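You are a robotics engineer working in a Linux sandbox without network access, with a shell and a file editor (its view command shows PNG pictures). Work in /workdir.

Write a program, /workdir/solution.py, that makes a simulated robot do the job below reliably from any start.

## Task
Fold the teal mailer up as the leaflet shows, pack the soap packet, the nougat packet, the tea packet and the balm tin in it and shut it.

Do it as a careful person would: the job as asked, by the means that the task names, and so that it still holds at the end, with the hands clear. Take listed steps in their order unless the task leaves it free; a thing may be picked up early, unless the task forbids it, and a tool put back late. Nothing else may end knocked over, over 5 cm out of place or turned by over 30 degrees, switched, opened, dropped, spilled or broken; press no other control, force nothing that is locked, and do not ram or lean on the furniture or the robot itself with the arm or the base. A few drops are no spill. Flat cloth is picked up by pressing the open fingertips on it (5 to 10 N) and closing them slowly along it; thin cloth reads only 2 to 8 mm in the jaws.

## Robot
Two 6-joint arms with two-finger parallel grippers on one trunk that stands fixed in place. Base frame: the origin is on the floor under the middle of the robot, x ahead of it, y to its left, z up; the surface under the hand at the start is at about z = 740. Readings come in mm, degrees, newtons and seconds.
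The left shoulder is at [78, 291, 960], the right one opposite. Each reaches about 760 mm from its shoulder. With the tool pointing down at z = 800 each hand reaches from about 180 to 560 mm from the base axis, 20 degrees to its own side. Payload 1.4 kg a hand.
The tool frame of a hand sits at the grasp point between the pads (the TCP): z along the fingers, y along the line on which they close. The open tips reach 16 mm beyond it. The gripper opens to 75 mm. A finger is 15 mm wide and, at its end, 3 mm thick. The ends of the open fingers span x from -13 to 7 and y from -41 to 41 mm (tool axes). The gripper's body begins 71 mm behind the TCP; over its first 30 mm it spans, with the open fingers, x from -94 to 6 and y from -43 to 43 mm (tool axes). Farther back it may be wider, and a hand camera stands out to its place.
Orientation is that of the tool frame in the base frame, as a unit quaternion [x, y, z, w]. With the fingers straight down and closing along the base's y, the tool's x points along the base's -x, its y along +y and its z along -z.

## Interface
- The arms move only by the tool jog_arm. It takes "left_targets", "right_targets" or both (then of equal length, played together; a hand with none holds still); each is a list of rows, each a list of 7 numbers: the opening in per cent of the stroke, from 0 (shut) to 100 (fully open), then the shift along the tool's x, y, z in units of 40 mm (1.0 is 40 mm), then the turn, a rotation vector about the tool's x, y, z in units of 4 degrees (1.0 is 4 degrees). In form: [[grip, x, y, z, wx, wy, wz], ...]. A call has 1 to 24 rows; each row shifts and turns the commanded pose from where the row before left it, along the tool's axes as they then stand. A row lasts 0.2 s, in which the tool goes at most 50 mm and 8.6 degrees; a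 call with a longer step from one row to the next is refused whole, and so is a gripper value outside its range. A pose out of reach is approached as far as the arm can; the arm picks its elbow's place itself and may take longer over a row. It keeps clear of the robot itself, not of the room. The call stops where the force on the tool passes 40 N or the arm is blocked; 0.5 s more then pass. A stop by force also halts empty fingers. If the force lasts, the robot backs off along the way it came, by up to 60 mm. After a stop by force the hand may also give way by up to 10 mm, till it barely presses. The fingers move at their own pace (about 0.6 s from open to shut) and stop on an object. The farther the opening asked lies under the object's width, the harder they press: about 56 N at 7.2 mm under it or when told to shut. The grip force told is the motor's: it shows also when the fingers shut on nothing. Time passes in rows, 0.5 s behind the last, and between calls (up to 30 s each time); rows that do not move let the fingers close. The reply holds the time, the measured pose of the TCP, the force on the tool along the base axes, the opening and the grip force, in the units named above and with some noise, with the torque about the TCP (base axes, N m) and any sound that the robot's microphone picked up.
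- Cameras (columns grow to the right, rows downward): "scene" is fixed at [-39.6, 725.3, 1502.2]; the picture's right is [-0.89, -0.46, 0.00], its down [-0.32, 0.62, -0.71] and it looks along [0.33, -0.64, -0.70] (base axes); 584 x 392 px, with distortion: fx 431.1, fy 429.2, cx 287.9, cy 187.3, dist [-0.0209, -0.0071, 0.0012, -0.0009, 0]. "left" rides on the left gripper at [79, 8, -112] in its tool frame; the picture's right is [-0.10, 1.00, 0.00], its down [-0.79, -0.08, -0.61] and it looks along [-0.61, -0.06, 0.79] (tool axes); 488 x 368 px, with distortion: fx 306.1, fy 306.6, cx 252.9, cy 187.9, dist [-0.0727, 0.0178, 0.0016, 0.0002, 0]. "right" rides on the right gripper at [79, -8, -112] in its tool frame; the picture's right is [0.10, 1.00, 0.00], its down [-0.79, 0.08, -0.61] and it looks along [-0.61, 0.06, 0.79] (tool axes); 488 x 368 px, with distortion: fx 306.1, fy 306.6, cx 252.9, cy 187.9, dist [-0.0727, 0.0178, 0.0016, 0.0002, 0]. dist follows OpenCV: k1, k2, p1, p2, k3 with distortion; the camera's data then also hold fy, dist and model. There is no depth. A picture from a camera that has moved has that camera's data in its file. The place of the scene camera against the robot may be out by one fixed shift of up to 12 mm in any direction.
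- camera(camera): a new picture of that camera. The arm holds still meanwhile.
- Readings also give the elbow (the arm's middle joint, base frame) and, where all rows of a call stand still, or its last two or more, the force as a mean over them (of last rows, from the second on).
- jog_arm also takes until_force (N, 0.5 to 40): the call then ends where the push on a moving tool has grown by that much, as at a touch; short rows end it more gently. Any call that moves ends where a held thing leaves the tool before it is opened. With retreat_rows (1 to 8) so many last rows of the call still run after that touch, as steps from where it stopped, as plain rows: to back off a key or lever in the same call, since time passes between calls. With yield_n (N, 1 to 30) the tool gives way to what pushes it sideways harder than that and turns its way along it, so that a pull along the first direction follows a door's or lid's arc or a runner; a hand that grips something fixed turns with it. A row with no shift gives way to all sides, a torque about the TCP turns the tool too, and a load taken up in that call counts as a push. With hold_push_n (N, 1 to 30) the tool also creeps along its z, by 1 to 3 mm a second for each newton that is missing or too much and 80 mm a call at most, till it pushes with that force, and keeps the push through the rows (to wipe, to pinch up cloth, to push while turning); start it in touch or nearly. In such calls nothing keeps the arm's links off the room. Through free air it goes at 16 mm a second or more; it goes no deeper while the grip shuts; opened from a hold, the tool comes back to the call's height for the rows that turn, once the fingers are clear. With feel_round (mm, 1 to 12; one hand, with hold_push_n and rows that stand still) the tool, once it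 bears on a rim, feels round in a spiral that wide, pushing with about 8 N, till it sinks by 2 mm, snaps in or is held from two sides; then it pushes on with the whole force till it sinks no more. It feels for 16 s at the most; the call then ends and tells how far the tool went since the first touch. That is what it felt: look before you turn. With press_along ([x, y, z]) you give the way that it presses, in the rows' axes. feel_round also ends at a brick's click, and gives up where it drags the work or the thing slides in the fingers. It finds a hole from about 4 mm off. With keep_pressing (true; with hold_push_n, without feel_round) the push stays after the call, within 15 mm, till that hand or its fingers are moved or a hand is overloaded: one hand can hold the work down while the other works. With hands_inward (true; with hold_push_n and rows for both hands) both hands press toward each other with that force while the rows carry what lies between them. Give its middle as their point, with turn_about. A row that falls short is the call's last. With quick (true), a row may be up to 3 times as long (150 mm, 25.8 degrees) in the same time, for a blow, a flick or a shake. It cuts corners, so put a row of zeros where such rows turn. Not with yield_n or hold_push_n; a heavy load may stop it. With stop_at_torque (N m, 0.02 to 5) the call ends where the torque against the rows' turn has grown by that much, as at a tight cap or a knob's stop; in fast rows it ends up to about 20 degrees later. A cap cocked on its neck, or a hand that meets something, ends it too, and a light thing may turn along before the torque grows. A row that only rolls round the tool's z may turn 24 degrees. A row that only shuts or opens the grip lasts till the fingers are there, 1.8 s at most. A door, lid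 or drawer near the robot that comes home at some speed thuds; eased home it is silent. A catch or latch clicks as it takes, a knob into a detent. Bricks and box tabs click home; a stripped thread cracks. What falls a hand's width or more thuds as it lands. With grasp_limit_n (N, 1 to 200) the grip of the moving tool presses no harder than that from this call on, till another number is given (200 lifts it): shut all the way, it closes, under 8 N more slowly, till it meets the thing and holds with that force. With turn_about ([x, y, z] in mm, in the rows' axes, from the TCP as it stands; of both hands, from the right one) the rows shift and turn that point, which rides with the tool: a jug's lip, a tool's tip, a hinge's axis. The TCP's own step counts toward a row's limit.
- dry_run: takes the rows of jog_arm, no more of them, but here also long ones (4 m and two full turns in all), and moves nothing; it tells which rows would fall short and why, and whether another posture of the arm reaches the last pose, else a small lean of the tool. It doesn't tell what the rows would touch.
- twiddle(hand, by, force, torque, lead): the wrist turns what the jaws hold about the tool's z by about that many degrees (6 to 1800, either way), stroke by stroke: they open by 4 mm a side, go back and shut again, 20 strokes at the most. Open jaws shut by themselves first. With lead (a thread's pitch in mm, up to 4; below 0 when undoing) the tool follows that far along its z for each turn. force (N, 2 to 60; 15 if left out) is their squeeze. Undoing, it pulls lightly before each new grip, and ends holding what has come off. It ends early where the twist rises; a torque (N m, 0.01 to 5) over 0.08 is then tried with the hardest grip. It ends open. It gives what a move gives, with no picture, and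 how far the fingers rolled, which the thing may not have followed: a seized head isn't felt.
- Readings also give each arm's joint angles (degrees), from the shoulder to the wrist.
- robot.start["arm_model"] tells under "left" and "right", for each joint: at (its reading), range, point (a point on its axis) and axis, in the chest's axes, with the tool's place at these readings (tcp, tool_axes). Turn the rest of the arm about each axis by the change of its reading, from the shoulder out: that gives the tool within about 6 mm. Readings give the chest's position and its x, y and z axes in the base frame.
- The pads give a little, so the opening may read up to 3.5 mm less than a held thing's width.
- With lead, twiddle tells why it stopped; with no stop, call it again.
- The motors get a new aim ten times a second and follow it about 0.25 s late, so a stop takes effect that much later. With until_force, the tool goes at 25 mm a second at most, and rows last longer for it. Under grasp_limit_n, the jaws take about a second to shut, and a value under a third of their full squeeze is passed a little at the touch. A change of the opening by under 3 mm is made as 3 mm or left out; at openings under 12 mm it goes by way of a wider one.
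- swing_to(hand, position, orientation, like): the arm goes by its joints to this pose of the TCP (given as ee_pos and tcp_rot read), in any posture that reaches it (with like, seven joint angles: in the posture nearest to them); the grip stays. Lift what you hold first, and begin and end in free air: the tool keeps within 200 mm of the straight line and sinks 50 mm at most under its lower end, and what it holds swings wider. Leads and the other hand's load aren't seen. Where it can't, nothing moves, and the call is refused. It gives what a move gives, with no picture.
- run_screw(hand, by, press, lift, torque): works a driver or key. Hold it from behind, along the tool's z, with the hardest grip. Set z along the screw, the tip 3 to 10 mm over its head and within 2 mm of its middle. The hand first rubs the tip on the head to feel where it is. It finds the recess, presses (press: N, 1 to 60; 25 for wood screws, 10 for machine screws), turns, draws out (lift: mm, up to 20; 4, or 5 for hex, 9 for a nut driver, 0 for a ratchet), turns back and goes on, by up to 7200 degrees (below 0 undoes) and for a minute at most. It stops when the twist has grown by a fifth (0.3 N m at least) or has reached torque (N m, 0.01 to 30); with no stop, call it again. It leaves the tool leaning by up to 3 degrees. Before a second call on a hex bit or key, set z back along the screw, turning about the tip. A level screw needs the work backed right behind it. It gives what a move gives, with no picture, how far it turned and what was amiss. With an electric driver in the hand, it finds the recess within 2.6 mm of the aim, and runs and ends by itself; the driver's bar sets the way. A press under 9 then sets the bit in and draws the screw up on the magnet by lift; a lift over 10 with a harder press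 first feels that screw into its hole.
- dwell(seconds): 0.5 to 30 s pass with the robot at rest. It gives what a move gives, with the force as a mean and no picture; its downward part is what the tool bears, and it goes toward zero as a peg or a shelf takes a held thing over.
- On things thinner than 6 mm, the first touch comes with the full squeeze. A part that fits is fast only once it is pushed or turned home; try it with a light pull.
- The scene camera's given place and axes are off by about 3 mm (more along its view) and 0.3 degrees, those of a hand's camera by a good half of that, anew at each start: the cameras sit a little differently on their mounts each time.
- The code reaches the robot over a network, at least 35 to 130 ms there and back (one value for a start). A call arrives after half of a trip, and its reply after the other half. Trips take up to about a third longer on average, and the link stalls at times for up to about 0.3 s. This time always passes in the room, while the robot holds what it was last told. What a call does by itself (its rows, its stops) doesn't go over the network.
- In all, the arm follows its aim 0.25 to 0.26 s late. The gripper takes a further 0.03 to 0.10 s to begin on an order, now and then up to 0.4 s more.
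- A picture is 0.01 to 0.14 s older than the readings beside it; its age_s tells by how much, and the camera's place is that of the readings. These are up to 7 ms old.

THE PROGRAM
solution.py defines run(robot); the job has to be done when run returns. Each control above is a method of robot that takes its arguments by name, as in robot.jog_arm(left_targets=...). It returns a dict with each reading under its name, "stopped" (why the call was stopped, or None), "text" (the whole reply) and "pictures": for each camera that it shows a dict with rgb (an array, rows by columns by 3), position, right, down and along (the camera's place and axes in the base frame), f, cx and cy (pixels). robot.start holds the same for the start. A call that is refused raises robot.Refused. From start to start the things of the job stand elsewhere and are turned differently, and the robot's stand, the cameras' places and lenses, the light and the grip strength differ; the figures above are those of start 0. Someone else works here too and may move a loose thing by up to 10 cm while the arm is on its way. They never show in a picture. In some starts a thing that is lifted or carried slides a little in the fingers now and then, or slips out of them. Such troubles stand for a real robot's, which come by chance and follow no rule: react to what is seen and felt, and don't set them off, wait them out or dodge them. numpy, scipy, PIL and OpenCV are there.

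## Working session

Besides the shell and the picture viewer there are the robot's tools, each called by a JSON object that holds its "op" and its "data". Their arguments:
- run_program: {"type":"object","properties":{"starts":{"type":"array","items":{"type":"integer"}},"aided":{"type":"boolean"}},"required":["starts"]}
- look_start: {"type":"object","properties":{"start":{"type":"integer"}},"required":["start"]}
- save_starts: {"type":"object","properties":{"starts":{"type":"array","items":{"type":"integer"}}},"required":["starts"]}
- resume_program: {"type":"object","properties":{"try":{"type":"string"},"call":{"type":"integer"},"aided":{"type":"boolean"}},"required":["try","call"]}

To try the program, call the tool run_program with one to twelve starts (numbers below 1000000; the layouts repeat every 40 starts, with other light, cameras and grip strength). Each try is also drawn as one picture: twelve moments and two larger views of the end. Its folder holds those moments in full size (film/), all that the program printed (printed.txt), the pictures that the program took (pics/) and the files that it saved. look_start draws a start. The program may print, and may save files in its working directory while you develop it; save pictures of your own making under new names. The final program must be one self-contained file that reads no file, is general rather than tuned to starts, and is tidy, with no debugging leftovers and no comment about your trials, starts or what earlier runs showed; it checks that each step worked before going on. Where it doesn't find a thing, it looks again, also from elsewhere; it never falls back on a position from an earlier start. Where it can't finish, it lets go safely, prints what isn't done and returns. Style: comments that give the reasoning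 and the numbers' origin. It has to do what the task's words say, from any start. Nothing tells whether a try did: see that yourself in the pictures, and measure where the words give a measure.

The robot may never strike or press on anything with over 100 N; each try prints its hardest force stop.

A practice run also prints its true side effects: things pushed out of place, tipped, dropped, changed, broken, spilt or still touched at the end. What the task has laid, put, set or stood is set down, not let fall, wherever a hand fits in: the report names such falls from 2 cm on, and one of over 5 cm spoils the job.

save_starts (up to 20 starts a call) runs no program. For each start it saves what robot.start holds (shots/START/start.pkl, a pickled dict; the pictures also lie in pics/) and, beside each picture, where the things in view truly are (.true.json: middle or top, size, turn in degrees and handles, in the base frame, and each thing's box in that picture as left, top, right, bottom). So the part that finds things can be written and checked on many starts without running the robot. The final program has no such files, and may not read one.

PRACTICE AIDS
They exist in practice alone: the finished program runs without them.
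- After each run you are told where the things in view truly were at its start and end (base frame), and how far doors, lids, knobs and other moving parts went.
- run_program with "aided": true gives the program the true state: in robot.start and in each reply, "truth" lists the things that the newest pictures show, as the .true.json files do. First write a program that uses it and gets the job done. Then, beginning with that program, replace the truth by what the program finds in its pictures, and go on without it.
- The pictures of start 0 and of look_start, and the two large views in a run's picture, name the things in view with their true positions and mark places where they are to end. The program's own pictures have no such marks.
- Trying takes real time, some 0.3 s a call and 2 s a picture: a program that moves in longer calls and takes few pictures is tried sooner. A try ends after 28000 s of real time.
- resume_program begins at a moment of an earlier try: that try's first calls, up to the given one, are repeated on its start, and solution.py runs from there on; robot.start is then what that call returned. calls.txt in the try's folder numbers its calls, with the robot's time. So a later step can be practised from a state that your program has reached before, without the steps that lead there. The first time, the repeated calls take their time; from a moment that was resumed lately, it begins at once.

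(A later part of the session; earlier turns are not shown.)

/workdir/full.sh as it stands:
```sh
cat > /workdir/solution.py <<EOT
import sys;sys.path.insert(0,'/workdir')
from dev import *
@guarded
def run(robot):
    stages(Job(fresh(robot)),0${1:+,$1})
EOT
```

```bash
cd /workdir && cat src/g_walls.py; sed -n '/def carry/,$p' src/f_fold.py
```

```text
# ----------------------------------------------------------------- the tray

BESIDE_LID = (115, 45, 232), hand_down(180, 35, 180)    # above the corner of the standing lid
# The measured angles to which the long walls spring back after being drawn upright, and after
# a push on an ear. The card keeps to them within 1.5 degrees, which is finer than a picture tells.
RAISED, LEANING = {"front": 83.0, "back": 81.0}, {"front": 76.0, "back": 72.0}


def rolled_hand(roll, pitch=0.0, toward=180.0):
    """Jaws along the box's x and the gripper's back to the lid; the fingertips are pitched toward
    the lid, which keeps the body off it, and then swung by `roll` toward the middle of the box."""
    return rz(toward - 180) @ ry(roll) @ hand_down(90, pitch, 90)


class Builder(Folder):
    """The steps done with the front wall toward the robot. Each hand works on its own side;
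    figures are given for the right one and mirrored for the left."""

    def take_lid(self, hand):
        """Grip the standing lid by its top and draw it upright, wherever it leaned before."""
        rig, rot = self.rig, hand_down(180, 45, 180)
        grasp = self.own(hand, apply(panel_poses(self.angles)["lid"], (35, 216, 0)), rot)
        rig.travel({hand: self.own(hand, *BESIDE_LID)}, {hand: STROKE})
        rig.move(hand, grasp @ pose((0, 0, -60)), grasp, pace=15)
        rig.grip(hand, 0)
        note('gripped', rig.gap(hand))
        if rig.gap(hand) < 1:
            raise Trouble("the jaws missed the lid")
        rig.move(hand, self.own(hand, (35, 58, 160), rot), pace=12)
        self.rests["back"] = RAISED["back"]
        note('upright')

    def leave_lid(self, hand):
        """Open and back away along the fingers, as the lid springs back."""
        rig = self.rig
        rig.grip(hand, STROKE)
        rig.move(hand, rig.aim[hand] @ pose((0, 0, -60)), self.own(hand, *BESIDE_LID), pace=20)
        note('put')

    def carry(self, hand, goal, lift=35.0):
        """Lift the blank by its standing lid and set it down at `goal`."""
        rig, start = self.rig, self.box
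        self.take_lid(hand)
        grasp = inv(start) @ rig.aim[hand]
        # It is turned before it goes forward, so that its side wall swings clear of the leaflet.
        way = [pose(blend(start, goal, moved)[:3, 3] + UP * lift, blend(start, goal, turned)[:3, :3]) @ grasp
               for moved, turned in ((0, 0), (0, 0.33), (0.35, 0.67), (1, 1))]
        rig.move(hand, *way, pace=12, spin=4)
        rig.settle(hand, way[-1])
        self.box = goal
        note('carried')
        rig.move(hand, shifted(rig.aim[hand], UP * -lift), pace=8)
        self.leave_lid(hand)

    def stand_by(self, hand, rot, opening):
        """Turn the hand where it can't touch the standing lid."""
        self.rig.travel({hand: self.own(hand, (200, -70, 150), rot)}, {hand: opening})

    def pin(self, hand, point=(0, 1), gap=44.0, pitch=42.0, tilt=0.0, heading=178.0):
        """Press the floor down from the side. Two spread fingertips also keep it from turning."""
        rot, (x, y) = rx(tilt) @ hand_down(heading, pitch, heading), point
        self.stand_by(hand, rot, gap)
        self.rig.move(hand, self.own(hand, (x + 60, -12, 100), rot), self.own(hand, (x + 10, y / 2, 50), rot))
        self.press(hand, self.own(hand, (x, y, CARD + 5), rot), 28)
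        note('pin', self.tip(hand), self.rig.force(hand))

    def pin_upright(self, hand):
        """Press the floor down from above, clear of a raised side wall."""
        rot = rolled_hand(10, 30)
        self.stand_by(hand, rot, 0)
        self.rig.move(hand, self.own(hand, (10, -30, 125), rot), self.own(hand, (10, -5, 45), rot))
        self.press(hand, self.own(hand, (10, 0, CARD + 4), rot), 18)
        note('pin', self.tip(hand), self.rig.force(hand))

    def unpin(self, hand):
        """Come out of the tray from a pin, over the side wall."""
        rig = self.rig
        rig.play({hand: [rig.aim[hand]] * 2})
        legs = (10, -5, 50), (40, -15, 95), (170, -50, 120)
        rig.move(hand, *(shifted(rig.aim[hand], self.way(hand, by)) for by in legs), pace=30)

    def front_wall(self, hand, bend=140.0):
        """Get a fingertip under the prised front wall, beside its thumb notch, and bend it far over."""
        rig, x, gap = self.rig, 18, 30
        front = Crease(x, -56.4, 90, 58.2)

        def mark(point, lean):
            return self.own(hand, point, rx(lean) @ hand_down(180, 42, 180), gap / 2)

        scoop = [mark((x, -126, 50), 30), mark((x, -124, 18), 33), mark((x, -122, 10), 35), mark((x, -103, 10), 35)]
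        sweep = [(mark(front.arc(47, a), 40), self.way(hand, front.normal(a))) for a in np.linspace(24, bend, 15)]
        self.pin(other(hand), (22, 20), 0, 47, 10, 180)
        rig.travel({hand: scoop[0]}, {hand: gap})
        rig.move(hand, scoop[1], pace=20)
        rig.move(hand, *scoop[2:], pace=5)
        note('under', self.tip(hand, -rig.arms[hand].side * gap / 2))
        push, _ = rig.drive(hand, sweep, 1.5, 10, -rig.arms[hand].side * gap / 2)
        note("held")
        rig.robot.dwell(seconds=8)
        rig.back_off(hand, [p for p, _ in sweep[-3:-9:-2]] + [mark((x + 20, -95, 90), 30)], push)
        self.unpin(other(hand))
        note('off')

    def ear(self, hand, end, bend=140.0):
        """Swing the ear of the back (end = 1) or front wall (-1) into the box, and tell whether it went.
        It is pushed low at first, or its wall would lean in and the ear would jam on the card below."""
        rig = self.rig

        def mark(radius, angle, behind):
            x = radius * cosd(angle) + behind * sind(angle)
            y = behind * cosd(angle) - radius * sind(angle)
            toward = np.interp(angle, (0, 90, 140), (154, 152, 142) if end > 0 else (160, 155, 155))
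            return self.own(hand, (95 + x, end * (57 + y), np.interp(angle, (30, 100), (20, 32))),
                            rolled_hand(52, 0, toward))

        start = [mark(75, 0, 28 if end > 0 else 45), mark(39, 0, 33 if end > 0 else 30)]
        sweep = [(mark(39, a, np.interp(a, (100, 140), (9, 5))), self.way(hand, (-sind(a), -end * cosd(a), 0)))
                 for a in np.linspace(0, bend, 11)]
        rig.travel({hand: shifted(start[0], UP * 50)}, {hand: 0})
        rig.move(hand, *start, pace=20)
        push, share = rig.drive(hand, sweep, 0.5, 5)
        note("held", round(share, 2))
        rig.robot.dwell(seconds=4)
        back = [sweep[max(round(share * len(sweep)) - i, 0)][0] for i in (3, 5)]
        rig.back_off(hand, back + [shifted(back[-1], self.way(hand, (60, 0, 50)))], push)
        wall = "back" if end > 0 else "front"
        self.rests[wall] = LEANING[wall]
        note('off')
        return share > 0.8

    def prise_side(self, hand):
        side = 1 if hand == RIGHT else -1
        return self.prise(hand, [Crease(163 * side, 3, 90 + 90 * side, 54)], (25, 18, 32))

    def square(self, hand):
        """Lay the fingers' slanted backs on the tops of two ears and draw them together. That holds the mailer
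        down, and the long walls at 82 to 91 degrees: at less an ear is in the way of a side wall's top, at more
        a wall's corner. The fingers stick where they land, so they close by as much as the walls' tops lean out."""
        rig, rot = self.rig, rx(-0.5) @ hand_down(3, 41, 183)
        front, back = (58 * cosd(self.rests[wall]) for wall in ("front", "back"))
        # The more the walls lean, the farther to the front the hand stays, as the lid could topple the back wall.
        gap, shut, middle = 74, 76 - front - back, (back - front) / 2 - (back + front) / 6
        self.stand_by(hand, rot, gap)
        rig.move(hand, self.own(hand, (80, -5, 125), rot))
        y = middle
        for _ in range(3):
            self.press(hand, self.own(hand, (80, y, 64), rot), 20)
            note('rails', self.tip(hand))
            # The soft arm may skid sideways as it bears down, and the two walls sway along.
            skid = self.tip(hand)[1] - middle
            if abs(skid) < 5:
                break
            self.rise(hand, 15)
            y -= 0.7 * skid
        else:
            raise Trouble("the fingers won't stay on the ears")
        rows = [self.own(hand, p, rot) for p in np.linspace((80, y, 64), (80, y - middle - 3.5, 58), 8)]
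        rig.play({hand: rows}, {hand: np.linspace(gap, shut, 8)}, {hand: [-22 * UP]})
        note('square', self.tip(hand))
        rig.play({hand: rows[-1:] * 2}, {hand: shut + 3.3}, {hand: [-22 * UP]})
        note('eased', self.tip(hand))
        self.rests.update(RAISED)

    def free_outer(self, hand):
        """Bend both ears far in: once the long walls stand, ears that gape hold the outer wall down."""
        rig, rot = self.rig, hand_down(178, 36, 178)
        self.stand_by(hand, rot, 62)
        rig.move(hand, self.own(hand, (150, 0, 115), rot), self.own(hand, (148, 0, 46), rot), pace=20)
        rig.move(hand, self.own(hand, (126, 0, 41), rot), pace=6)
        rig.play({hand: [rig.aim[hand]] * 3}, {hand: [52, 43, 34]})
        inside = self.own(hand, (48, 0, 33), rot)
        rig.move(hand, self.own(hand, (105, 0, 36), rot), inside, pace=6)
        rig.settle(hand, inside, most=10)
        note('ears in', self.tip(hand))
        rig.play({hand: [rig.aim[hand]] * 16}, {hand: [42, 50, 58, 66]})
        note('spread', self.tip(hand))
        rig.move(hand, self.own(hand, (55, 0, 80), rot), self.own(hand, (100, -20, 140), rot), pace=10)
        note('off')

    def side_pose(self, hand, x, z, gap, roll):
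        """The hand astride a side wall, with its outer fingertip at x, z."""
        return self.own(hand, (x, -10, z), rolled_hand(roll, 32), -gap / 2)

    def side_path(self, hand, keys, pace):
        """Go through side poses, each given as x, z, opening and roll."""
        keys = np.array(keys, float)
        rows = [keys[0]]
        for a, b in zip(keys, keys[1:]):
            count = int(np.ceil(np.abs(b - a).max() / pace))
            rows += [a + (b - a) * (i + 1) / count for i in range(count)]
        self.rig.play({hand: [self.side_pose(hand, *row) for row in rows]}, {hand: [row[2] for row in rows]})
        note('   ', keys[-1], self.tip(hand, self.rig.arms[hand].side * self.rig.gap(hand) / 2).round(), self.rig.gap(hand))

    def outer_wall(self, hand):
        """Get under the prised inner wall, and stand the outer wall up by it. The steeper the inner wall
        is, and the more often it has slipped off the finger, the farther in that has to go."""
        radius = 104 - min(0.6 * max(self.angles[hand + " inner"] - 20, 0) + 5 * self.misses, 18)
        self.rig.travel({hand: self.side_pose(hand, 236, 60, 0, 54)}, {hand: 0})
        self.side_path(hand, [(236, 60, 0, 54), (234, 14, 0, 54)], 15)
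        self.side_path(hand, [(234, 14, 0, 54), (230, 5, 0, 54), (102 + radius, 5, 0, 54)], 5)
        # Along this arc the flap doesn't slide on the finger, and the lowest crease has the most leverage.
        arc = [(101 + radius * cosd(a), radius * sind(a), 0, 54) for a in np.linspace(3, 100, 10)]
        self.side_path(hand, arc, 8)
        self.side_path(hand, arc[:-5:-1] + [(190, 70, 0, 54)], 15)

    def crease_top(self, hand, outer=33.0, short=5.0):
        """The wall's top is a strip 7 mm wide between two creases, and a push would bend only the prised
        one. So the jaws clamp that one flat and turn about the other."""
        rig = self.rig
        axis = np.array([98.3 + 58 * cosd(outer), -10, CARD / 2 + 58 * sind(outer)])

        def mark(angle):
            return self.own(hand, axis + short * ry(-outer - angle)[:, 0], rolled_hand(90 - outer - angle, 32))

        def turns(*angles):
            """Jaws that have caught both creases raise the whole wall, which drags the tips off the axis."""
            rig.move(hand, *(shifted(mark(a), lead) for a in np.linspace(*angles, 6)[1:]), spin=5)
            off = np.linalg.norm(apply(rig.where(hand), (0, 0, TIP)) - apply(mark(angles[1]), (0, 0, TIP)))
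            note('  off axis', round(off))
            return off < 22     # a crease that gives ends within 10 mm, one that doesn't at 30 to 40

        start = shifted(mark(18), self.way(hand, 70 * ry(-outer - 15)[:, 0]))
        rig.travel({hand: start}, {hand: 68})
        rig.play({hand: rig.steps(start, [mark(18)], 12)}, {hand: [68, 68, 68, 62, 56, 50]})
        for _ in range(2):
            rig.settle(hand, mark(18), most=10)
            lead = rig.aim[hand][:3, 3] - mark(18)[:3, 3]
            rig.play({hand: [rig.aim[hand]] * 7}, {hand: 0}, grasp_limit_n=30)
            note('clamped', rig.gap(hand), self.tip(hand))
            if rig.gap(hand) < CARD / 2:
                raise Trouble("the jaws missed a side wall")
            if all(turns(a, a + 20) for a in (17, 37, 57, 77)):
                break
            rig.move(hand, shifted(mark(18), lead), spin=5)
            short += 4
            rig.play({hand: [rig.aim[hand]] * 4 + [mark(18)] * 3}, {hand: 30})
        else:
            raise Trouble("a side wall's top won't bend")
        rig.robot.dwell(seconds=25)
        note('turned', rig.gap(hand), self.tip(hand))
        rig.move(hand, *(mark(a) for a in np.linspace(97, 58, 8)))
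        rig.grip(hand, 30, grasp_limit_n=200)
        rig.move(hand, shifted(mark(64), self.way(hand, 70 * ry(-outer - 64)[:, 0])), pace=20)
        note('off')

    def inner_wall(self, hand):
        """Roll the inner wall over the ears and pinch it against the outer wall."""
        rig = self.rig
        rig.travel({hand: self.side_pose(hand, 215, 95, 36, 40)}, {hand: 36})
        self.side_path(hand, [(215, 95, 36, 40), (200, 36, 36, 54), (175, 33, 36, 54)], 15)
        # The upper finger pushes, on a path that would slide it toward the wall's free edge:
        # its friction then straightens the inner crease and leaves the bend to the other.
        keys = [(156, 39, 36, 54), (134, 48, 36, 52), (115, 52, 36, 45), (102, 54, 36, 30), (102, 49, 36, 15),
                (102, 40, 33, 5), (101, 28, 29, 0), (101, 17, 27, 0)]
        rig.track(hand, [(self.side_pose(hand, *key), key[2]) for key in keys])
        note('down', self.tip(hand, rig.arms[hand].side * rig.gap(hand) / 2))
        # The tabs jam on the floor unless the inner finger lifts them, which a small roll does.
        for roll in (0, 4, 8):
            rig.play({hand: [self.side_pose(hand, 100, 16, 10, roll)] * (3 if roll else 6)}, {hand: 0})
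            note('pinched', roll, rig.gap(hand), self.tip(hand))
            if rig.gap(hand) < 12.5:    # both walls with an ear between them are 10 mm thick
                break

    def draw_tabs(self, hand):
        """A light pinch sliding down the wall draws the tabs into their slots. True if they click."""
        rig, clicks = self.rig, self.rig.clicks
        self.side_path(hand, [(101.5, 16, 13, 0), (101.5, 30, 13, 0)], 5)
        rig.play({hand: [self.side_pose(hand, 100, 30, 10, -1)] * 4}, {hand: 0})
        note('again', rig.gap(hand))
        rig.play({hand: [rig.aim[hand]] * 3}, grasp_limit_n=4)
        rows = [self.side_pose(hand, 100, z, 10, roll) for z, roll in zip(np.linspace(29, 11, 12), (0, -2, -2, 0) * 3)]
        rig.play({hand: rows}, pushes={hand: [(0, 0, -f) for f in (2, 4, 6)]})
        note('slid', self.tip(hand), rig.gap(hand))
        rig.play({hand: [self.side_pose(hand, 100, 14, 10, 0)] * 2}, grasp_limit_n=200)
        return rig.clicks > clicks

    def leave_wall(self, hand):
        """Open slowly, so that a wall that isn't locked doesn't snap back, and go up."""
        self.rig.play({hand: [self.rig.aim[hand]] * 4}, {hand: [13, 16, 22, 30]})
        self.rise(hand, 60)
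        note('off')

    def seat(self, hand):
        """Press a side wall's top with the fingers' backs: its tabs click home, and the box is held."""
        rig, rot = self.rig, hand_down(3, 41, 183)
        self.stand_by(hand, rot, 45)
        rig.move(hand, self.own(hand, (130, 0, 90), rot), self.own(hand, (75, 0, 85), rot), pace=20)
        self.press(hand, self.own(hand, (75, 0, 66), rot), 16)
        note('seat', self.tip(hand))

    def lift_off(self, hand):
        """Drop the push, rise above the walls and go to the hand's own side."""
        rig = self.rig
        rot, (x, y, _) = self.box[:3, :3].T @ rig.aim[hand][:3, :3], apply(inv(self.box) @ rig.aim[hand], (0, 0, TIP))
        rig.play({hand: [rig.aim[hand]] * 2})
        rig.move(hand, self.at((x, y - 10, 125), rot), self.at((-200 * rig.arms[hand].side, -70, 150), rot), pace=30)
```

```bash
cd /workdir && cat > mont2.py <<'EOT'
import sys,glob,cv2,numpy as np
run=glob.glob(f'/workdir/runs/{sys.argv[1]}*')[0];cols=int(sys.argv[2]);s=float(sys.argv[3]);ims=[]
for n in sys.argv[4:]:
    f=glob.glob(run+'/pics/%03d_*.png'%int(n))[0]
    im=cv2.resize(cv2.imread(f),(int(488*s),int(368*s)),interpolation=cv2.INTER_AREA);cv2.putText(im,f.split('/')[-1][:-4],(4,14),0,.45,(0,0,255),1);ims.append(im)
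while len(ims)%cols: ims.append(ims[0]*0)
cv2.imwrite('/workdir/v/m.png',np.vstack([np.hstack(ims[i:i+cols]) for i in range(0,len(ims),cols)]))
EOT
python mont2.py 142_start222 4 0.75 1095 1097 1100 1102 1155 1157 1160 1162 1176 1178 1181 1183; awk '($4=="camera"||$4=="swing_to") && $2>1560 && $2<1850 {printf "%s%s@%d ", substr($4,1,1),$1,$2}' runs/142_start222/calls.txt; sh full.sh
```

```text
c1000@1607 c1002@1608 c1005@1611 c1007@1613 c1029@1671 c1031@1672 c1034@1675 c1036@1676 s1070@1719 s1071@1720 s1084@1739 s1085@1740 c1088@1743 c1090@1744 c1093@1748 c1095@1749 c1109@1771 c1111@1772 c1114@1775 c1116@1777 c1130@1799 c1132@1800 c1135@1803 c1137@1805 c1151@1827 c1153@1828 c1156@1831 c1158@1832 
```

View /workdir/v/m.png

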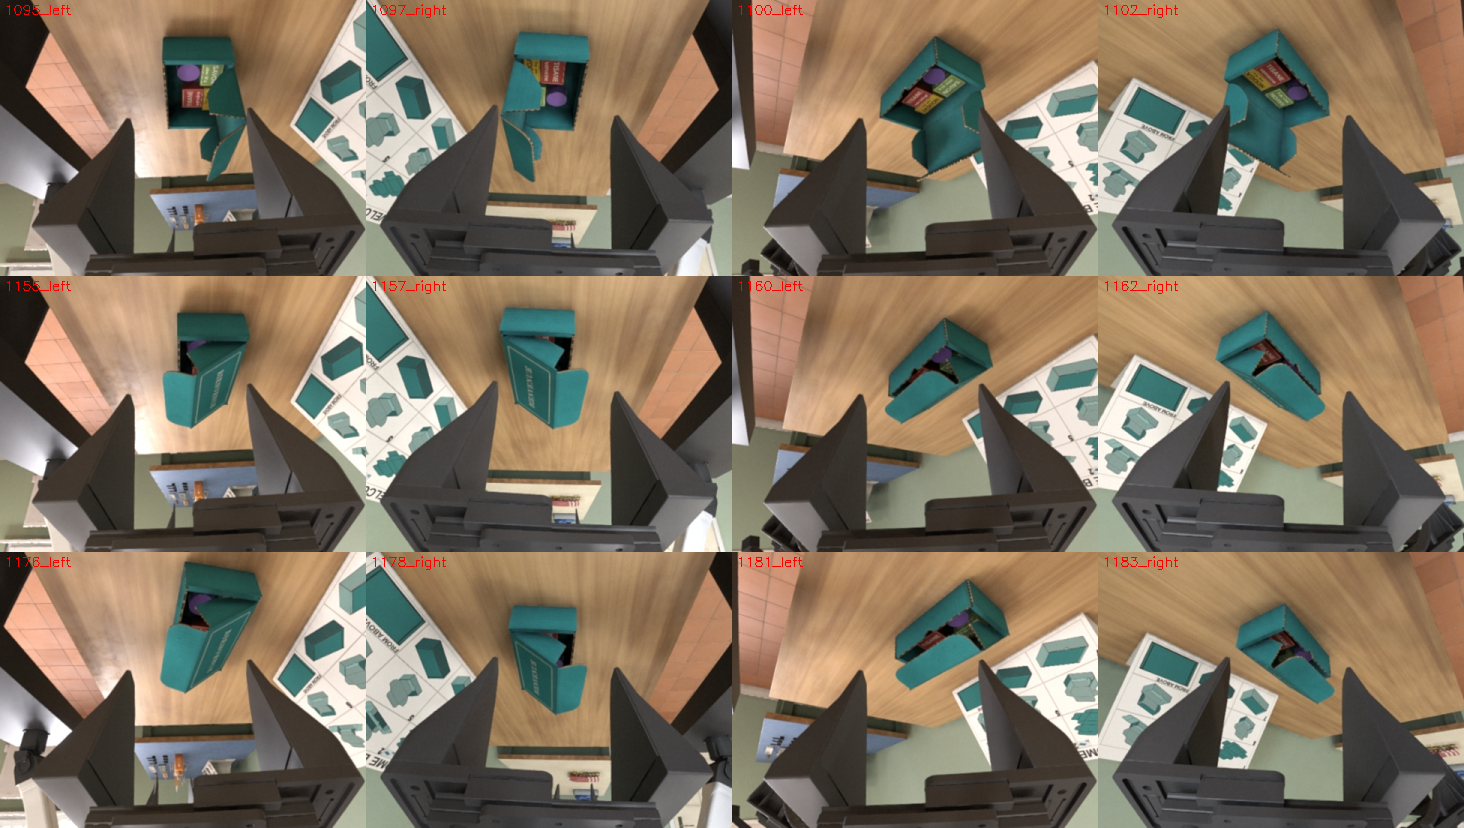

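{"op": "run_program", "data": {"starts": [222,225], "aided": true}}

```text
start 222: the program ran to its end; ended at 1332 s after 887 calls; force stops 0; side effects: none; picture: runs/143_start222/film.png
truly, at the start (base frame, mm): teal mailer middle [397.0, -16.0, 741.0], turned -38.0 degrees; soap packet middle [346.0, 228.0, 751.0], turned -148.0 degrees; teal mailer inside top [400.0, -13.0, 743.0], turned -38.0 degrees; nougat packet middle [320.0, 363.0, 750.0], turned 57.0 degrees; tea packet middle [412.0, -386.0, 751.0], turned 150.0 degrees; balm tin middle [427.0, -242.0, 751.0], turned 27.0 degrees; teal mailer left back ear middle [355.0, 124.0, 741.0], turned to 0.0 degrees (shut 90.0, open 0.0); teal mailer left outer wall middle [297.0, 63.0, 741.0], turned to -0.0 degrees (shut 90.0, open 0.0); teal mailer left wall top middle [272.0, 83.0, 741.0], turned to 0.0 degrees (shut 90.0, open 0.0); teal mailer left inner wall middle [247.0, 103.0, 741.0], turned to 0.0 degrees (shut 90.0, open 0.0); teal mailer left lid wing middle [418.0, 185.0, 741.0], turned to 0.0 degrees (shut 90.0, open 0.0); teal mailer left front ear middle [251.0, -8.0, 741.0], turned to -0.0 degrees (shut 90.0, open 0.0); teal mailer back wall middle [450.0, 51.0, 741.0], turned to -0.0 degrees (shut 90.0, open 0.0); teal mailer front wall middle [344.0, -83.0, 741.0], turned to 0.0 degrees (shut 90.0, open 0.0); teal mailer lid middle [502.0, 117.0, 741.0], turned to -0.0 degrees (shut 90.0, open 0.0); teal mailer right front ear middle [439.0, -156.0, 741.0], turned to -0.0 degrees (shut 90.0, open 0.0)
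truly, at the end (base frame, mm): teal mailer middle [447.0, 57.0, 793.0], turned -87.0 degrees; soap packet middle [507.0, 454.0, 751.0], turned -69.0 degrees; teal mailer inside top [450.0, 57.0, 790.0], turned -87.0 degrees; nougat packet middle [400.0, 459.0, 750.0], turned 27.0 degrees; tea packet middle [377.0, -482.0, 751.0], turned 60.0 degrees; balm tin middle [484.0, -481.0, 751.0], turned 35.0 degrees; teal mailer left front ear middle [456.0, 160.0, 847.0], turned to 72.0 degrees (shut 90.0, open 0.0); teal mailer front wall middle [445.0, 57.0, 865.0], turned to 69.3 degrees (shut 90.0, open 0.0); teal mailer left outer wall middle [451.0, 182.0, 798.0], turned to 23.2 degrees (shut 90.0, open 0.0); teal mailer left wall top middle [461.0, 213.0, 803.0], turned to -0.3 degrees (shut 90.0, open 0.0); teal mailer left inner wall middle [478.0, 238.0, 811.0], turned to 18.7 degrees (shut 90.0, open 0.0); teal mailer right front ear middle [466.0, -42.0, 847.0], turned to 78.3 degrees (shut 90.0, open 0.0); teal mailer right wall top middle [490.0, -85.0, 809.0], turned to 42.3 degrees (shut 90.0, open 0.0); teal mailer right outer wall middle [469.0, -63.0, 801.0], turned to 38.4 degrees (shut 90.0, open 0.0); teal mailer left back ear middle [491.0, 166.0, 764.0], turned to 61.6 degrees (shut 90.0, open 0.0); teal mailer right inner wall middle [507.0, -62.0, 817.0], turned to 64.2 degrees (shut 90.0, open 0.0)
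truly, parts that move: teal mailer left back ear turns from 90 (shut) to 0 (open) degrees: 0 at the start, -6.3 to 133.8 on the way, 61.6 at the end; teal mailer left outer wall turns from 90 (shut) to 0 (open) degrees: -0 at the start, -0.1 to 82 on the way, 23.2 at the end; teal mailer left wall top turns from 90 (shut) to 0 (open) degrees: 0 at the start, -0.5 to 8.4 on the way, -0.3 at the end; teal mailer left inner wall turns from 90 (shut) to 0 (open) degrees: 0 at the start, -0.1 to 50 on the way, 18.7 at the end; teal mailer left lid wing turns from 90 (shut) to 0 (open) degrees: 0 at the start, -8.2 to 2.9 on the way, 1.3 at the end; teal mailer left front ear turns from 90 (shut) to 0 (open) degrees: -0 at the start, -16.3 to 133.9 on the way, 72 at the end; teal mailer back wall turns from 90 (shut) to 0 (open) degrees: -0 at the start, -0 to 137.8 on the way, 67.1 at the end; teal mailer front wall turns from 90 (shut) to 0 (open) degrees: 0 at the start, 0 to 142.1 on the way, 69.3 at the end

start 225: the program ran to its end; ended at 1608 s after 985 calls; force stops 0; side effects: none; picture: runs/143_start225/film.png
truly, at the start (base frame, mm): teal mailer middle [437.0, 52.0, 741.0], turned -15.0 degrees; soap packet middle [254.0, 246.0, 751.0], turned -168.0 degrees; teal mailer inside top [438.0, 56.0, 743.0], turned -15.0 degrees; nougat packet middle [321.0, 430.0, 750.0], turned -16.0 degrees; tea packet middle [368.0, -147.0, 751.0], turned -84.0 degrees; balm tin middle [336.0, -445.0, 751.0], turned 170.0 degrees; teal mailer left front ear middle [300.0, 1.0, 741.0], turned to -0.0 degrees (shut 90.0, open 0.0); teal mailer front wall middle [415.0, -30.0, 741.0], turned to 0.0 degrees (shut 90.0, open 0.0); teal mailer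 left back ear middle [342.0, 164.0, 741.0], turned to 0.0 degrees (shut 90.0, open 0.0); teal mailer left wall top middle [282.0, 93.0, 741.0], turned to 0.0 degrees (shut 90.0, open 0.0); teal mailer left outer wall middle [313.0, 85.0, 741.0], turned to -0.0 degrees (shut 90.0, open 0.0); teal mailer left inner wall middle [251.0, 101.0, 741.0], turned to 0.0 degrees (shut 90.0, open 0.0); teal mailer left lid wing middle [375.0, 245.0, 741.0], turned to 0.0 degrees (shut 90.0, open 0.0); teal mailer back wall middle [458.0, 135.0, 741.0], turned to -0.0 degrees (shut 90.0, open 0.0); teal mailer right front ear middle [531.0, -59.0, 741.0], turned to -0.0 degrees (shut 90.0, open 0.0); teal mailer lid middle [480.0, 216.0, 741.0], turned to -0.0 degrees (shut 90.0, open 0.0)
truly, at the end (base frame, mm): teal mailer right wall top middle [456.0, -87.0, 799.0], turned to 93.6 degrees (shut 90.0, open 0.0); teal mailer left wall top middle [451.0, 103.0, 800.0], turned to 86.7 degrees (shut 90.0, open 0.0); teal mailer right lid wing middle [455.0, -73.0, 778.0], turned to 105.9 degrees (shut 90.0, open 0.0); teal mailer right outer wall middle [456.0, -91.0, 771.0], turned to 89.5 degrees (shut 90.0, open 0.0); teal mailer right inner wall middle [456.0, -84.0, 771.0], turned to 85.7 degrees (shut 90.0, open 0.0); teal mailer left lid wing middle [451.0, 90.0, 778.0], turned to 102.2 degrees (shut 90.0, open 0.0); teal mailer left outer wall middle [451.0, 106.0, 771.0], turned to 89.5 degrees (shut 90.0, open 0.0); teal mailer left inner wall middle [451.0, 99.0, 771.0], turned to 92.6 degrees (shut 90.0, open 0.0); teal mailer tuck flap middle [400.0, 6.0, 772.0], turned to 89.9 degrees (shut 90.0, open 0.0); teal mailer front wall middle [397.0, 6.0, 770.0],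 turned to 89.1 degrees (shut 90.0, open 0.0); teal mailer lid middle [454.0, 8.0, 799.0], turned to 89.7 degrees (shut 90.0, open 0.0); teal mailer back wall middle [509.0, 9.0, 771.0], turned to 91.3 degrees (shut 90.0, open 0.0)
truly, parts that move: teal mailer left front ear turns from 90 (shut) to 0 (open) degrees: -0 at the start, -14.4 to 134.9 on the way, 89.5 at the end; teal mailer front wall turns from 90 (shut) to 0 (open) degrees: 0 at the start, 0 to 141.7 on the way, 89.1 at the end; teal mailer left back ear turns from 90 (shut) to 0 (open) degrees: 0 at the start, -2.6 to 162.4 on the way, 89.5 at the end; teal mailer left wall top turns from 90 (shut) to 0 (open) degrees: 0 at the start, 0 to 98.3 on the way, 86.7 at the end; teal mailer left outer wall turns from 90 (shut) to 0 (open) degrees: -0 at the start, -0.1 to 90.4 on the way, 89.5 at the end; teal mailer left inner wall turns from 90 (shut) to 0 (open) degrees: 0 at the start, -0.1 to 111.1 on the way, 92.6 at the end; teal mailer left lid wing turns from 90 (shut) to 0 (open) degrees: 0 at the start, -0.3 to 172 on the way, 102.2 at the end; teal mailer back wall turns from 90 (shut) to 0 (open) degrees: -0 at the start, -0 to 135.8 on the way, 91.3 at the end
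```

```bash
cd /workdir; sed -n '/ck 9 /,$p' runs/143_start222/log.txt | cut -c1-175 | head -105; cat T.py | head -40
```

```text
== ck 9 at call 528 t=801
pin [12.2 -6.6  1.6] [-1.2 -0.3 17.4] | #531 
rails [-90.8  -6.6  52.8] | #534 B=74 lo=10 lt=5 li=37
square [-93.8  -7.2  45. ] | #535 F=92 B=83 lfe=73 rfe=87 lbe=72 lo=2 lt=-0 li=19 ro=31
eased [-93.9  -7.1  46.1] | #536 F=90 B=82 rfe=84 lo=9
clamped 2.4 [150.1 -11.4  35.4] | #542 ri=19
  off axis 3 | #543 rt=10 ri=29
  off axis 2 | #544 ro=33 rt=19 ri=38
  off axis 2 | #545 ro=31 rt=40
  off axis 2 | #546 ro=29 rt=62
turned 2.4 [142.3 -10.   38.4] | #547 
off | #550 rt=35 ri=23
    [175.  33.  36.  54.] [175.  -7.  36.] 36.5 | #552 
down [102.8 -13.5  13.8] | #568 rfe=89 rbe=89 ro=89 rt=76 ri=87
pinched 0 8.3 [ 94.2 -12.4  15.5] | #569 lfe=71 lbe=70 rt=68 ri=112
    [101.5  30.   13.    0. ] [ 99. -11.  25.] 11.5 | #570 ri=108 tilt=3
again 8.8 | #571 lbe=68 rt=72
slid [ 94.5 -13.9  11.2] 9.3 | #573 lo=7 tilt=0
    [101.5  30.   13.    0. ] [ 99. -12.  25.] 12.6 | #575 rt=68 tilt=3
again 8.8 | #576 lfe=69 lbe=67 rt=71 x=453
slid [ 95.6 -15.2  11.8] 9.4 | #578 ro=90 y=-7 tilt=0
    [101.5  30.   13.    0. ] [100. -13.  25.] 12.6 | #580 lo=6 rt=69 tilt=3
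again 9.0 | #581 rt=71
slid [ 96.  -15.5  11.1] 9.6 | #583 lbe=65 tilt=0
    [101.5  30.   13.    0. ] [100. -12.  23.] 12.6 | #585 lfe=67 rt=68 tilt=3
again 8.8 | #586 rt=71
slid [ 96.3 -14.6  11.8] 9.6 | #588 lfe=65 lbe=63 lo=3 x=451 tilt=0
    [101.5  30.   13.    0. ] [101. -11.  24.] 12.6 | #590 rt=68 tilt=3
again 9.0 | #591 lbe=61 rt=70 ri=110
slid [ 97.1 -13.5  11.5] 9.8 | #593 y=-9 yaw=-95 tilt=0
    [101.5  30.   13.    0. ] [102. -12.  23.] 12.8 | #595 lfe=63 rt=68 tilt=3
again 9.0 | #596 lbe=59 rt=71
slid [ 97.3 -14.4  10.3] 9.6 | #598 x=449 tilt=0
    [101.5  30.   13.    0. ] [101. -12.  23.] 12.6 | #600 rt=68 ri=108 tilt=3
again 8.8 | #601 rt=70 ri=110
slid [ 98.  -13.4  10.4] 9.8 | #603 lfe=62 tilt=0
off | #606 ro=82 rt=50 ri=78 tilt=4
seat [76.5  0.8 59.1] | #609 lfe=57 lbe=56 rbe=87 lo=2 ro=58 rt=39 ri=80 rw=-6 y=-11 tilt=0
SEE [438.  -5.] -94.0 err -11 5 1.1 lfe~78 ro~50 rt~68 0.94 | #624 lfe=62 rfe=82 rbe=79 ro=51 rt=41 ri=65 rw=-1
pin [ 9.4 -4.3  1.7] [-0.3 -0.2 17.5] | #627 F=84 B=80 lid=-2 lbe=62 lo=13
rails [-86.8 -12.3  49.3] | #630 F=82 B=87 rfe=80 lbe=59 rbe=83 lo=11 ro=48
rails [-86.8   0.9  48.4] | #632 B=79 rbe=77 lo=13
square [-88.3  -1.3  45. ] | #633 B=90 lbe=57 rbe=86 lo=5 ro=47 lw=-8
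eased [-88.1  -2.7  45. ] | #634 
    [175.  33.  36.  54.] [172.  -8.  33.] 36.0 | #638 
down [98.6 -8.  17. ] | #653 rfe=89 rbe=89 ro=88 rt=63 ri=96
pinched 0 8.5 [93.3 -6.7 17.4] | #654 ro=90 rt=69 ri=111
    [101.5  30.   13.    0. ] [97. -8. 25.] 11.2 | #655 ri=109 tilt=2
again 8.6 | #656 rt=71
slid [ 92.2 -10.2  13.6] 9.3 | #658 lw=-7 tilt=0
    [101.5  30.   13.    0. ] [97. -9. 23.] 12.6 | #660 rt=68 y=-9 tilt=2
again 8.8 | #661 rt=71
slid [ 92.  -10.8  11.5] 9.4 | #663 F=83 tilt=0
    [101.5  30.   13.    0. ] [ 97. -10.  23.] 12.6 | #665 rt=68 tilt=3
again 9.0 | #666 rt=71
slid [ 92.3 -11.5   9.9] 9.4 | #668 yaw=-97 tilt=0
    [101.5  30.   13.    0. ] [96. -9. 23.] 12.6 | #670 rt=69 tilt=3
again 9.0 | #671 rt=72
slid [ 92.1 -11.2   9.4] 9.4 | #673 F=84 tilt=0
    [101.5  30.   13.    0. ] [97. -9. 23.] 12.6 | #675 rt=68 tilt=4
again 9.0 | #676 rt=71
slid [ 92.6 -11.7   7.6] 9.6 | #678 x=447 tilt=0
    [101.5  30.   13.    0. ] [97. -9. 23.] 12.6 | #680 rt=69 tilt=4
again 9.0 | #681 rt=72 y=-11
slid [ 92.9 -11.4   7.1] 9.4 | #683 F=85 tilt=0
    [101.5  30.   13.    0. ] [97. -9. 22.] 12.6 | #685 rt=68 tilt=4
again 9.0 | #686 lbe=55 rt=71
slid [ 93.8 -11.8   6.1] 9.4 | #688 tilt=0
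off | #691 lbe=57 lo=17 rt=61 ri=104 lw=-1 x=449 y=-9 tilt=17
seat [105.1 -24.7   4.2] | #694 F=66 B=56 lid=1 lfe=79 rfe=78 lbe=76 rbe=73 lo=68 lw=3 x=447 y=48 yaw=-86 tilt=68
SEE [509.  75.] -84.7 err 54 18 2.4 F~58 rfe~60 lbe~89 lo~25 ro~28 rt~0 0.52 | #709 F=69 lfe=72 lbe=62 lo=23 ro=38 rt=42 ri=64 y=57
TROUBLE the left arm can't reach where it has to go | #710 B=67
SEE [513.  63.] -84.7 err 58 6 2.4 F~52 rfe~60 lbe~125 li~1 ro~31 rt~21 ri~73 0.48 | #724 
TROUBLE the left arm can't reach where it has to go | #725 lw=1
SEE [513.  60.] -84.7 err 58 2 2.4 F~51 rfe~60 lbe~125 li~-2 rt~27 ri~74 0.50 | #739 
TROUBLE the left arm can't reach where it has to go | #740 
SEE [513.  60.] -85.1 err 58 2 2.0 F~51 rfe~60 lbe~125 li~-2 rt~53 ri~80 0.50 | #754 
TROUBLE the left arm can't reach where it has to go | #755 
SEE [513.  60.] -85.7 err 58 2 1.4 F~51 rfe~60 lbe~125 li~-2 rt~53 ri~98 0.51 | #769 
TROUBLE the left arm can't reach where it has to go | #770 
SEE [513.  60.] -85.7 err 58 2 1.4 F~51 rfe~60 lbe~123 li~-2 rt~53 ri~101 0.51 | #784 
TROUBLE the mailer won't stand facing the robot | #784 
SEE [513.  60.] -85.7 err 58 2 1.4 F~51 rfe~56 lbe~124 lo~24 li~-2 ro~35 rt~53 ri~101 0.51 | #798 
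TROUBLE the left arm can't reach where it has to go | #799 
SEE [513.  60.] -85.4 err 58 2 1.6 F~51 rfe~55 lbe~123 li~-2 rt~53 ri~102 0.50 | #813 
TROUBLE the left arm can't reach where it has to go | #814 
SEE [514.  60.] -85.4 err 59 2 1.6 F~51 rfe~55 lbe~123 li~-2 rt~51 ri~101 0.50 | #828 
TROUBLE the left arm can't reach where it has to go | #829 
SEE [514.  60.] -85.4 err 59 2 1.6 F~51 rfe~48 lbe~123 li~-2 rt~51 ri~100 0.51 | #843 
TROUBLE the left arm can't reach where it has to go | #844 
SEE [514.  60.] -85.4 err 59 2 1.6 F~51 rfe~48 lbe~123 li~-2 rt~54 ri~101 0.50 | #858 
TROUBLE the left arm can't reach where it has to go | #859 
SEE [514.  60.] -85.4 err 59 2 1.6 F~51 lfe~80 rfe~48 lbe~121 li~-2 rt~59 ri~101 0.51 | #873 
TROUBLE the mailer won't stand facing the robot | #873 
SEE [514.  58.] -84.5 err 59 0 2.5 F~51 lfe~80 rfe~88 lbe~121 lo~25 li~-2 ro~37 rt~70 ri~90 0.53 | #887 
ock_side_walls
    self.lock_side_wall(RIGHT)
    ~~~~~~~~~~~~~~~~~~~^^^^^^^
  File "/workdir/src/j_job.py", line 224, in lock_side_wall
    self.persist(f"the {hand} side wall won't lock", step, lambda: self.angles[hand + " outer"] > 84, look, tries=4)
    ~~~~~~~~~~~~^^^^^^^^^^^^^^^^^^^^^^^^^^^^^^^^^^^^^^^^^^^^^^^^^^^^^^^^^^^^^^^^^^^^^^^^^^^^^^^^^^^^^^^^^^^^^^^^^^^^
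  File "/workdir/src/i_things.py", line 320, in persist
    raise Trouble(complaint)
dev.Trouble: the right side wall won't lock

import glob,re,sys
for f in sorted(glob.glob('runs/*/log.txt')):
    n=int(f.split('/')[1][:3])
    if n<int(sys.argv[1]): continue
    st={};out=[];state=0
    for l in open(f):
        if '|' in l:
            st.update({k:float(v) for k,v in re.findall(r'(\w+)=(-?\d+)',l.split('|')[1])})
            m=re.search(r'\| #(\d+)',l);c=int(m[1]) if m else 0
        w=l.split('|')[0].strip()
        g=lambda *k:' '.join(f'{x}={st.get(x,0):.0f}' for x in k)
        r=lambda w:' '.join(str(round(float(x))) for x in re.findall(r'-?\d+\.\d*',w))
        if w.startswith('eased') and state==0: out+=['E '+r(w),g('F','B','rfe','rbe')];state=1
        elif w.startswith('clamped') and state==1: out+=['C '+r(w)];state=2
        elif w.startswith('turned') and state==2: out+=['T '+r(w),g('ro','rt','ri')];state=3
        elif w.startswith('off') and state==3: out+=[g('rt')];state=4;c0=c
        elif w.startswith('down') and state==4: out+=['D%d'%(c-c0),g('rt')];state=5;k=0
        elif w.startswith('slid') and state==5: k+=1
        elif w.startswith('seat') and state==5: out+=['n%d'%k,g('ro')];state=6
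    if out: print(f.split('/')[1][:3],f.split('start')[1][:-8],'|'.join(out))
```

```bash
cd /workdir && sed -n '/ck 9 /,/ck 10/p' runs/143_start225/log.txt | cut -c1-175 | head -32; python T.py 124
```

```text
== ck 9 at call 513 t=793
pin [11.9 -7.8  0.9] [-0.4  0.  15.6] | #516 
rails [-91.3   1.2  53.9] | #519 F=79 lfe=77 lo=15 lt=3 li=28
square [-94.9   2.3  46.2] | #520 F=89 B=86 lfe=73 rfe=82 lbe=67 rbe=76 lo=12 lt=1 li=23 ro=27
eased [-94.5   2.1  47.4] | #521 F=87 B=84 rbe=73 ro=28
clamped 2.4 [149.5 -11.1  36.1] | #528 rbe=75 lo=14 li=20 ro=33 rt=9 ri=9 y=5
  off axis 2 | #529 rt=26
  off axis 2 | #530 lfe=71 lbe=65 ro=35 rt=44 ri=11
  off axis 2 | #531 rt=65
  off axis 2 | #532 rt=85
turned 2.4 [142.5 -10.7  37.4] | #533 
off | #536 rt=50 ri=16
    [175.  33.  36.  54.] [174.  -9.  37.] 35.3 | #538 
down [ 99.6 -10.6  15.1] | #550 rfe=90 lbe=64 rbe=90 lo=12 ro=90 rt=91 ri=68
pinched 0 8.4 [95.9 -9.3 19.9] | #551 lfe=70 rt=70 ri=110
    [101.5  30.   13.    0. ] [103. -12.  27.] 13.6 | #552 
again 8.4 | #553 rt=72 ri=108 y=3
   #555 heard: click, click
slid [ 96.7 -12.   14.4] 9.4 | #555 rt=80 ri=100
off | #558 
seat [80.1 -2.5 56.4] | #561 lbe=61 rt=87 ri=94
SEE [451. -10.] -89.9 err 6 -12 -1.7 lfe~78 rfe~81 lo~3 ro~91 rt~53 ri~73 0.95 | #576 ri=92
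seat [80.6 -2.9 56.5] | #579 F=88 B=87 lid=-0 rt=91 ri=90
ears in [-49.4   4.   36.7] | #585 B=88 lfe=128 lbe=146 lo=22
spread [-44.6   3.2  38. ] | #586 lfe=78 lbe=162 rt=93 ri=88 x=446 tilt=2
off | #587 tilt=0
    [234.  14.   0.  54.] [-234.  -11.   15.] 0.0 | #590 
    [203.1   5.    0.   54. ] [-203.   -8.    8.] 0.0 | #591 
    [83.4 99.6  0.  54. ] [-86.  -9. 100.] 0.0 | #593 lfe=89 lo=85 lt=5 li=31
    [190.  70.   0.  54.] [-189.  -10.   71.] 0.0 | #594 lfe=83 lo=40 lt=1 li=23
SEE [452. -10.] -90.5 err 6 -12 -1.6 lo~37 0.92 | #608 T=16
seat [81.  -3.6 56.3] | #611 lbe=93
124 20 E -97 -1 47|F=84 B=83 rfe=78 rbe=71|C 3 150 -11 35|T 3 142 -11 36|ro=33 rt=81 ri=18|rt=47|D13|rt=91|n2|ro=90
124 24 E -96 1 48|F=87 B=83 rfe=78 rbe=73|C 3 150 -10 35|T 3 141 -9 40|ro=35 rt=73 ri=23|rt=42|D21|rt=88|n2|ro=89
124 29 E -94 -3 48|F=86 B=84 rfe=79 rbe=74|C 3 149 -9 36|T 3 141 -8 40|ro=40 rt=82 ri=8|rt=48|D14|rt=97|n2|ro=90
129 189 E -96 -1 47|F=86 B=84 rfe=80 rbe=74|C 3 149 -8 38|T 3 142 -7 41|ro=37 rt=82 ri=11|rt=48|D13|rt=96|n1|ro=90
129 190 E -95 0 47|F=92 B=82 rfe=88 rbe=73|C 3 146 -9 39|T 5 114 -4 57|ro=82 rt=47 ri=0|rt=27|D37|rt=58|n7|ro=49
129 196 E -97 0 46|F=84 B=84 rfe=76 rbe=72|C 3 150 -9 35|T 3 142 -8 38|ro=32 rt=85 ri=13|rt=49|D13|rt=94|n1|ro=89
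132 190 E -95 0 46|F=84 B=86 rfe=80 rbe=77|C 2 148 -9 38|T 3 143 -9 42|ro=38 rt=90 ri=1|rt=52|D15|rt=96|n1|ro=90
133 190 E -95 -2 46|F=90 B=84 rfe=85 rbe=74|C 3 144 -11 38|T 2 146 -10 38|ro=34 rt=88 ri=8|rt=51|D12|rt=95|n2|ro=90
134 190 E -94 0 46|F=85 B=86 rfe=80 rbe=77|C 3 140 -7 38|T 2 145 -5 42|ro=37 rt=84 ri=10|rt=48|D22|rt=58|n7|ro=90
135 190 E -95 0 46|F=85 B=86 rfe=80 rbe=76|C 3 140 -10 37|T 2 140 -8 42|ro=40 rt=88 ri=2|rt=51|D19|rt=82|n4|ro=90
140 190 E -95 0 47|F=91 B=83 rfe=86 rbe=74|C 2 149 -9 38|T 3 142 -8 43|ro=40 rt=90 ri=-0|rt=52|D18|rt=86|n1|ro=90
141 118 E -92 -9 47|F=89 B=83 rfe=81 rbe=72|C 2 151 -10 35|T 3 142 -10 40|ro=34 rt=62 ri=35|rt=35|D17|rt=86|n1|ro=89
141 78 E -94 -5 47|F=83 B=86 rfe=78 rbe=75|C 2 150 -9 36|T 3 143 -6 42|ro=37 rt=77 ri=17|rt=45|D18|rt=88|n1|ro=90
143 222 E -94 -7 46|F=90 B=82 rfe=84 rbe=73|C 2 150 -11 35|T 2 142 -10 38|ro=29 rt=62 ri=38|rt=35|D18|rt=76|n7|ro=58
143 225 E -94 2 47|F=87 B=84 rfe=82 rbe=73|C 2 150 -11 36|T 2 142 -11 37|ro=35 rt=85 ri=11|rt=50|D14|rt=91|n1|ro=90
```

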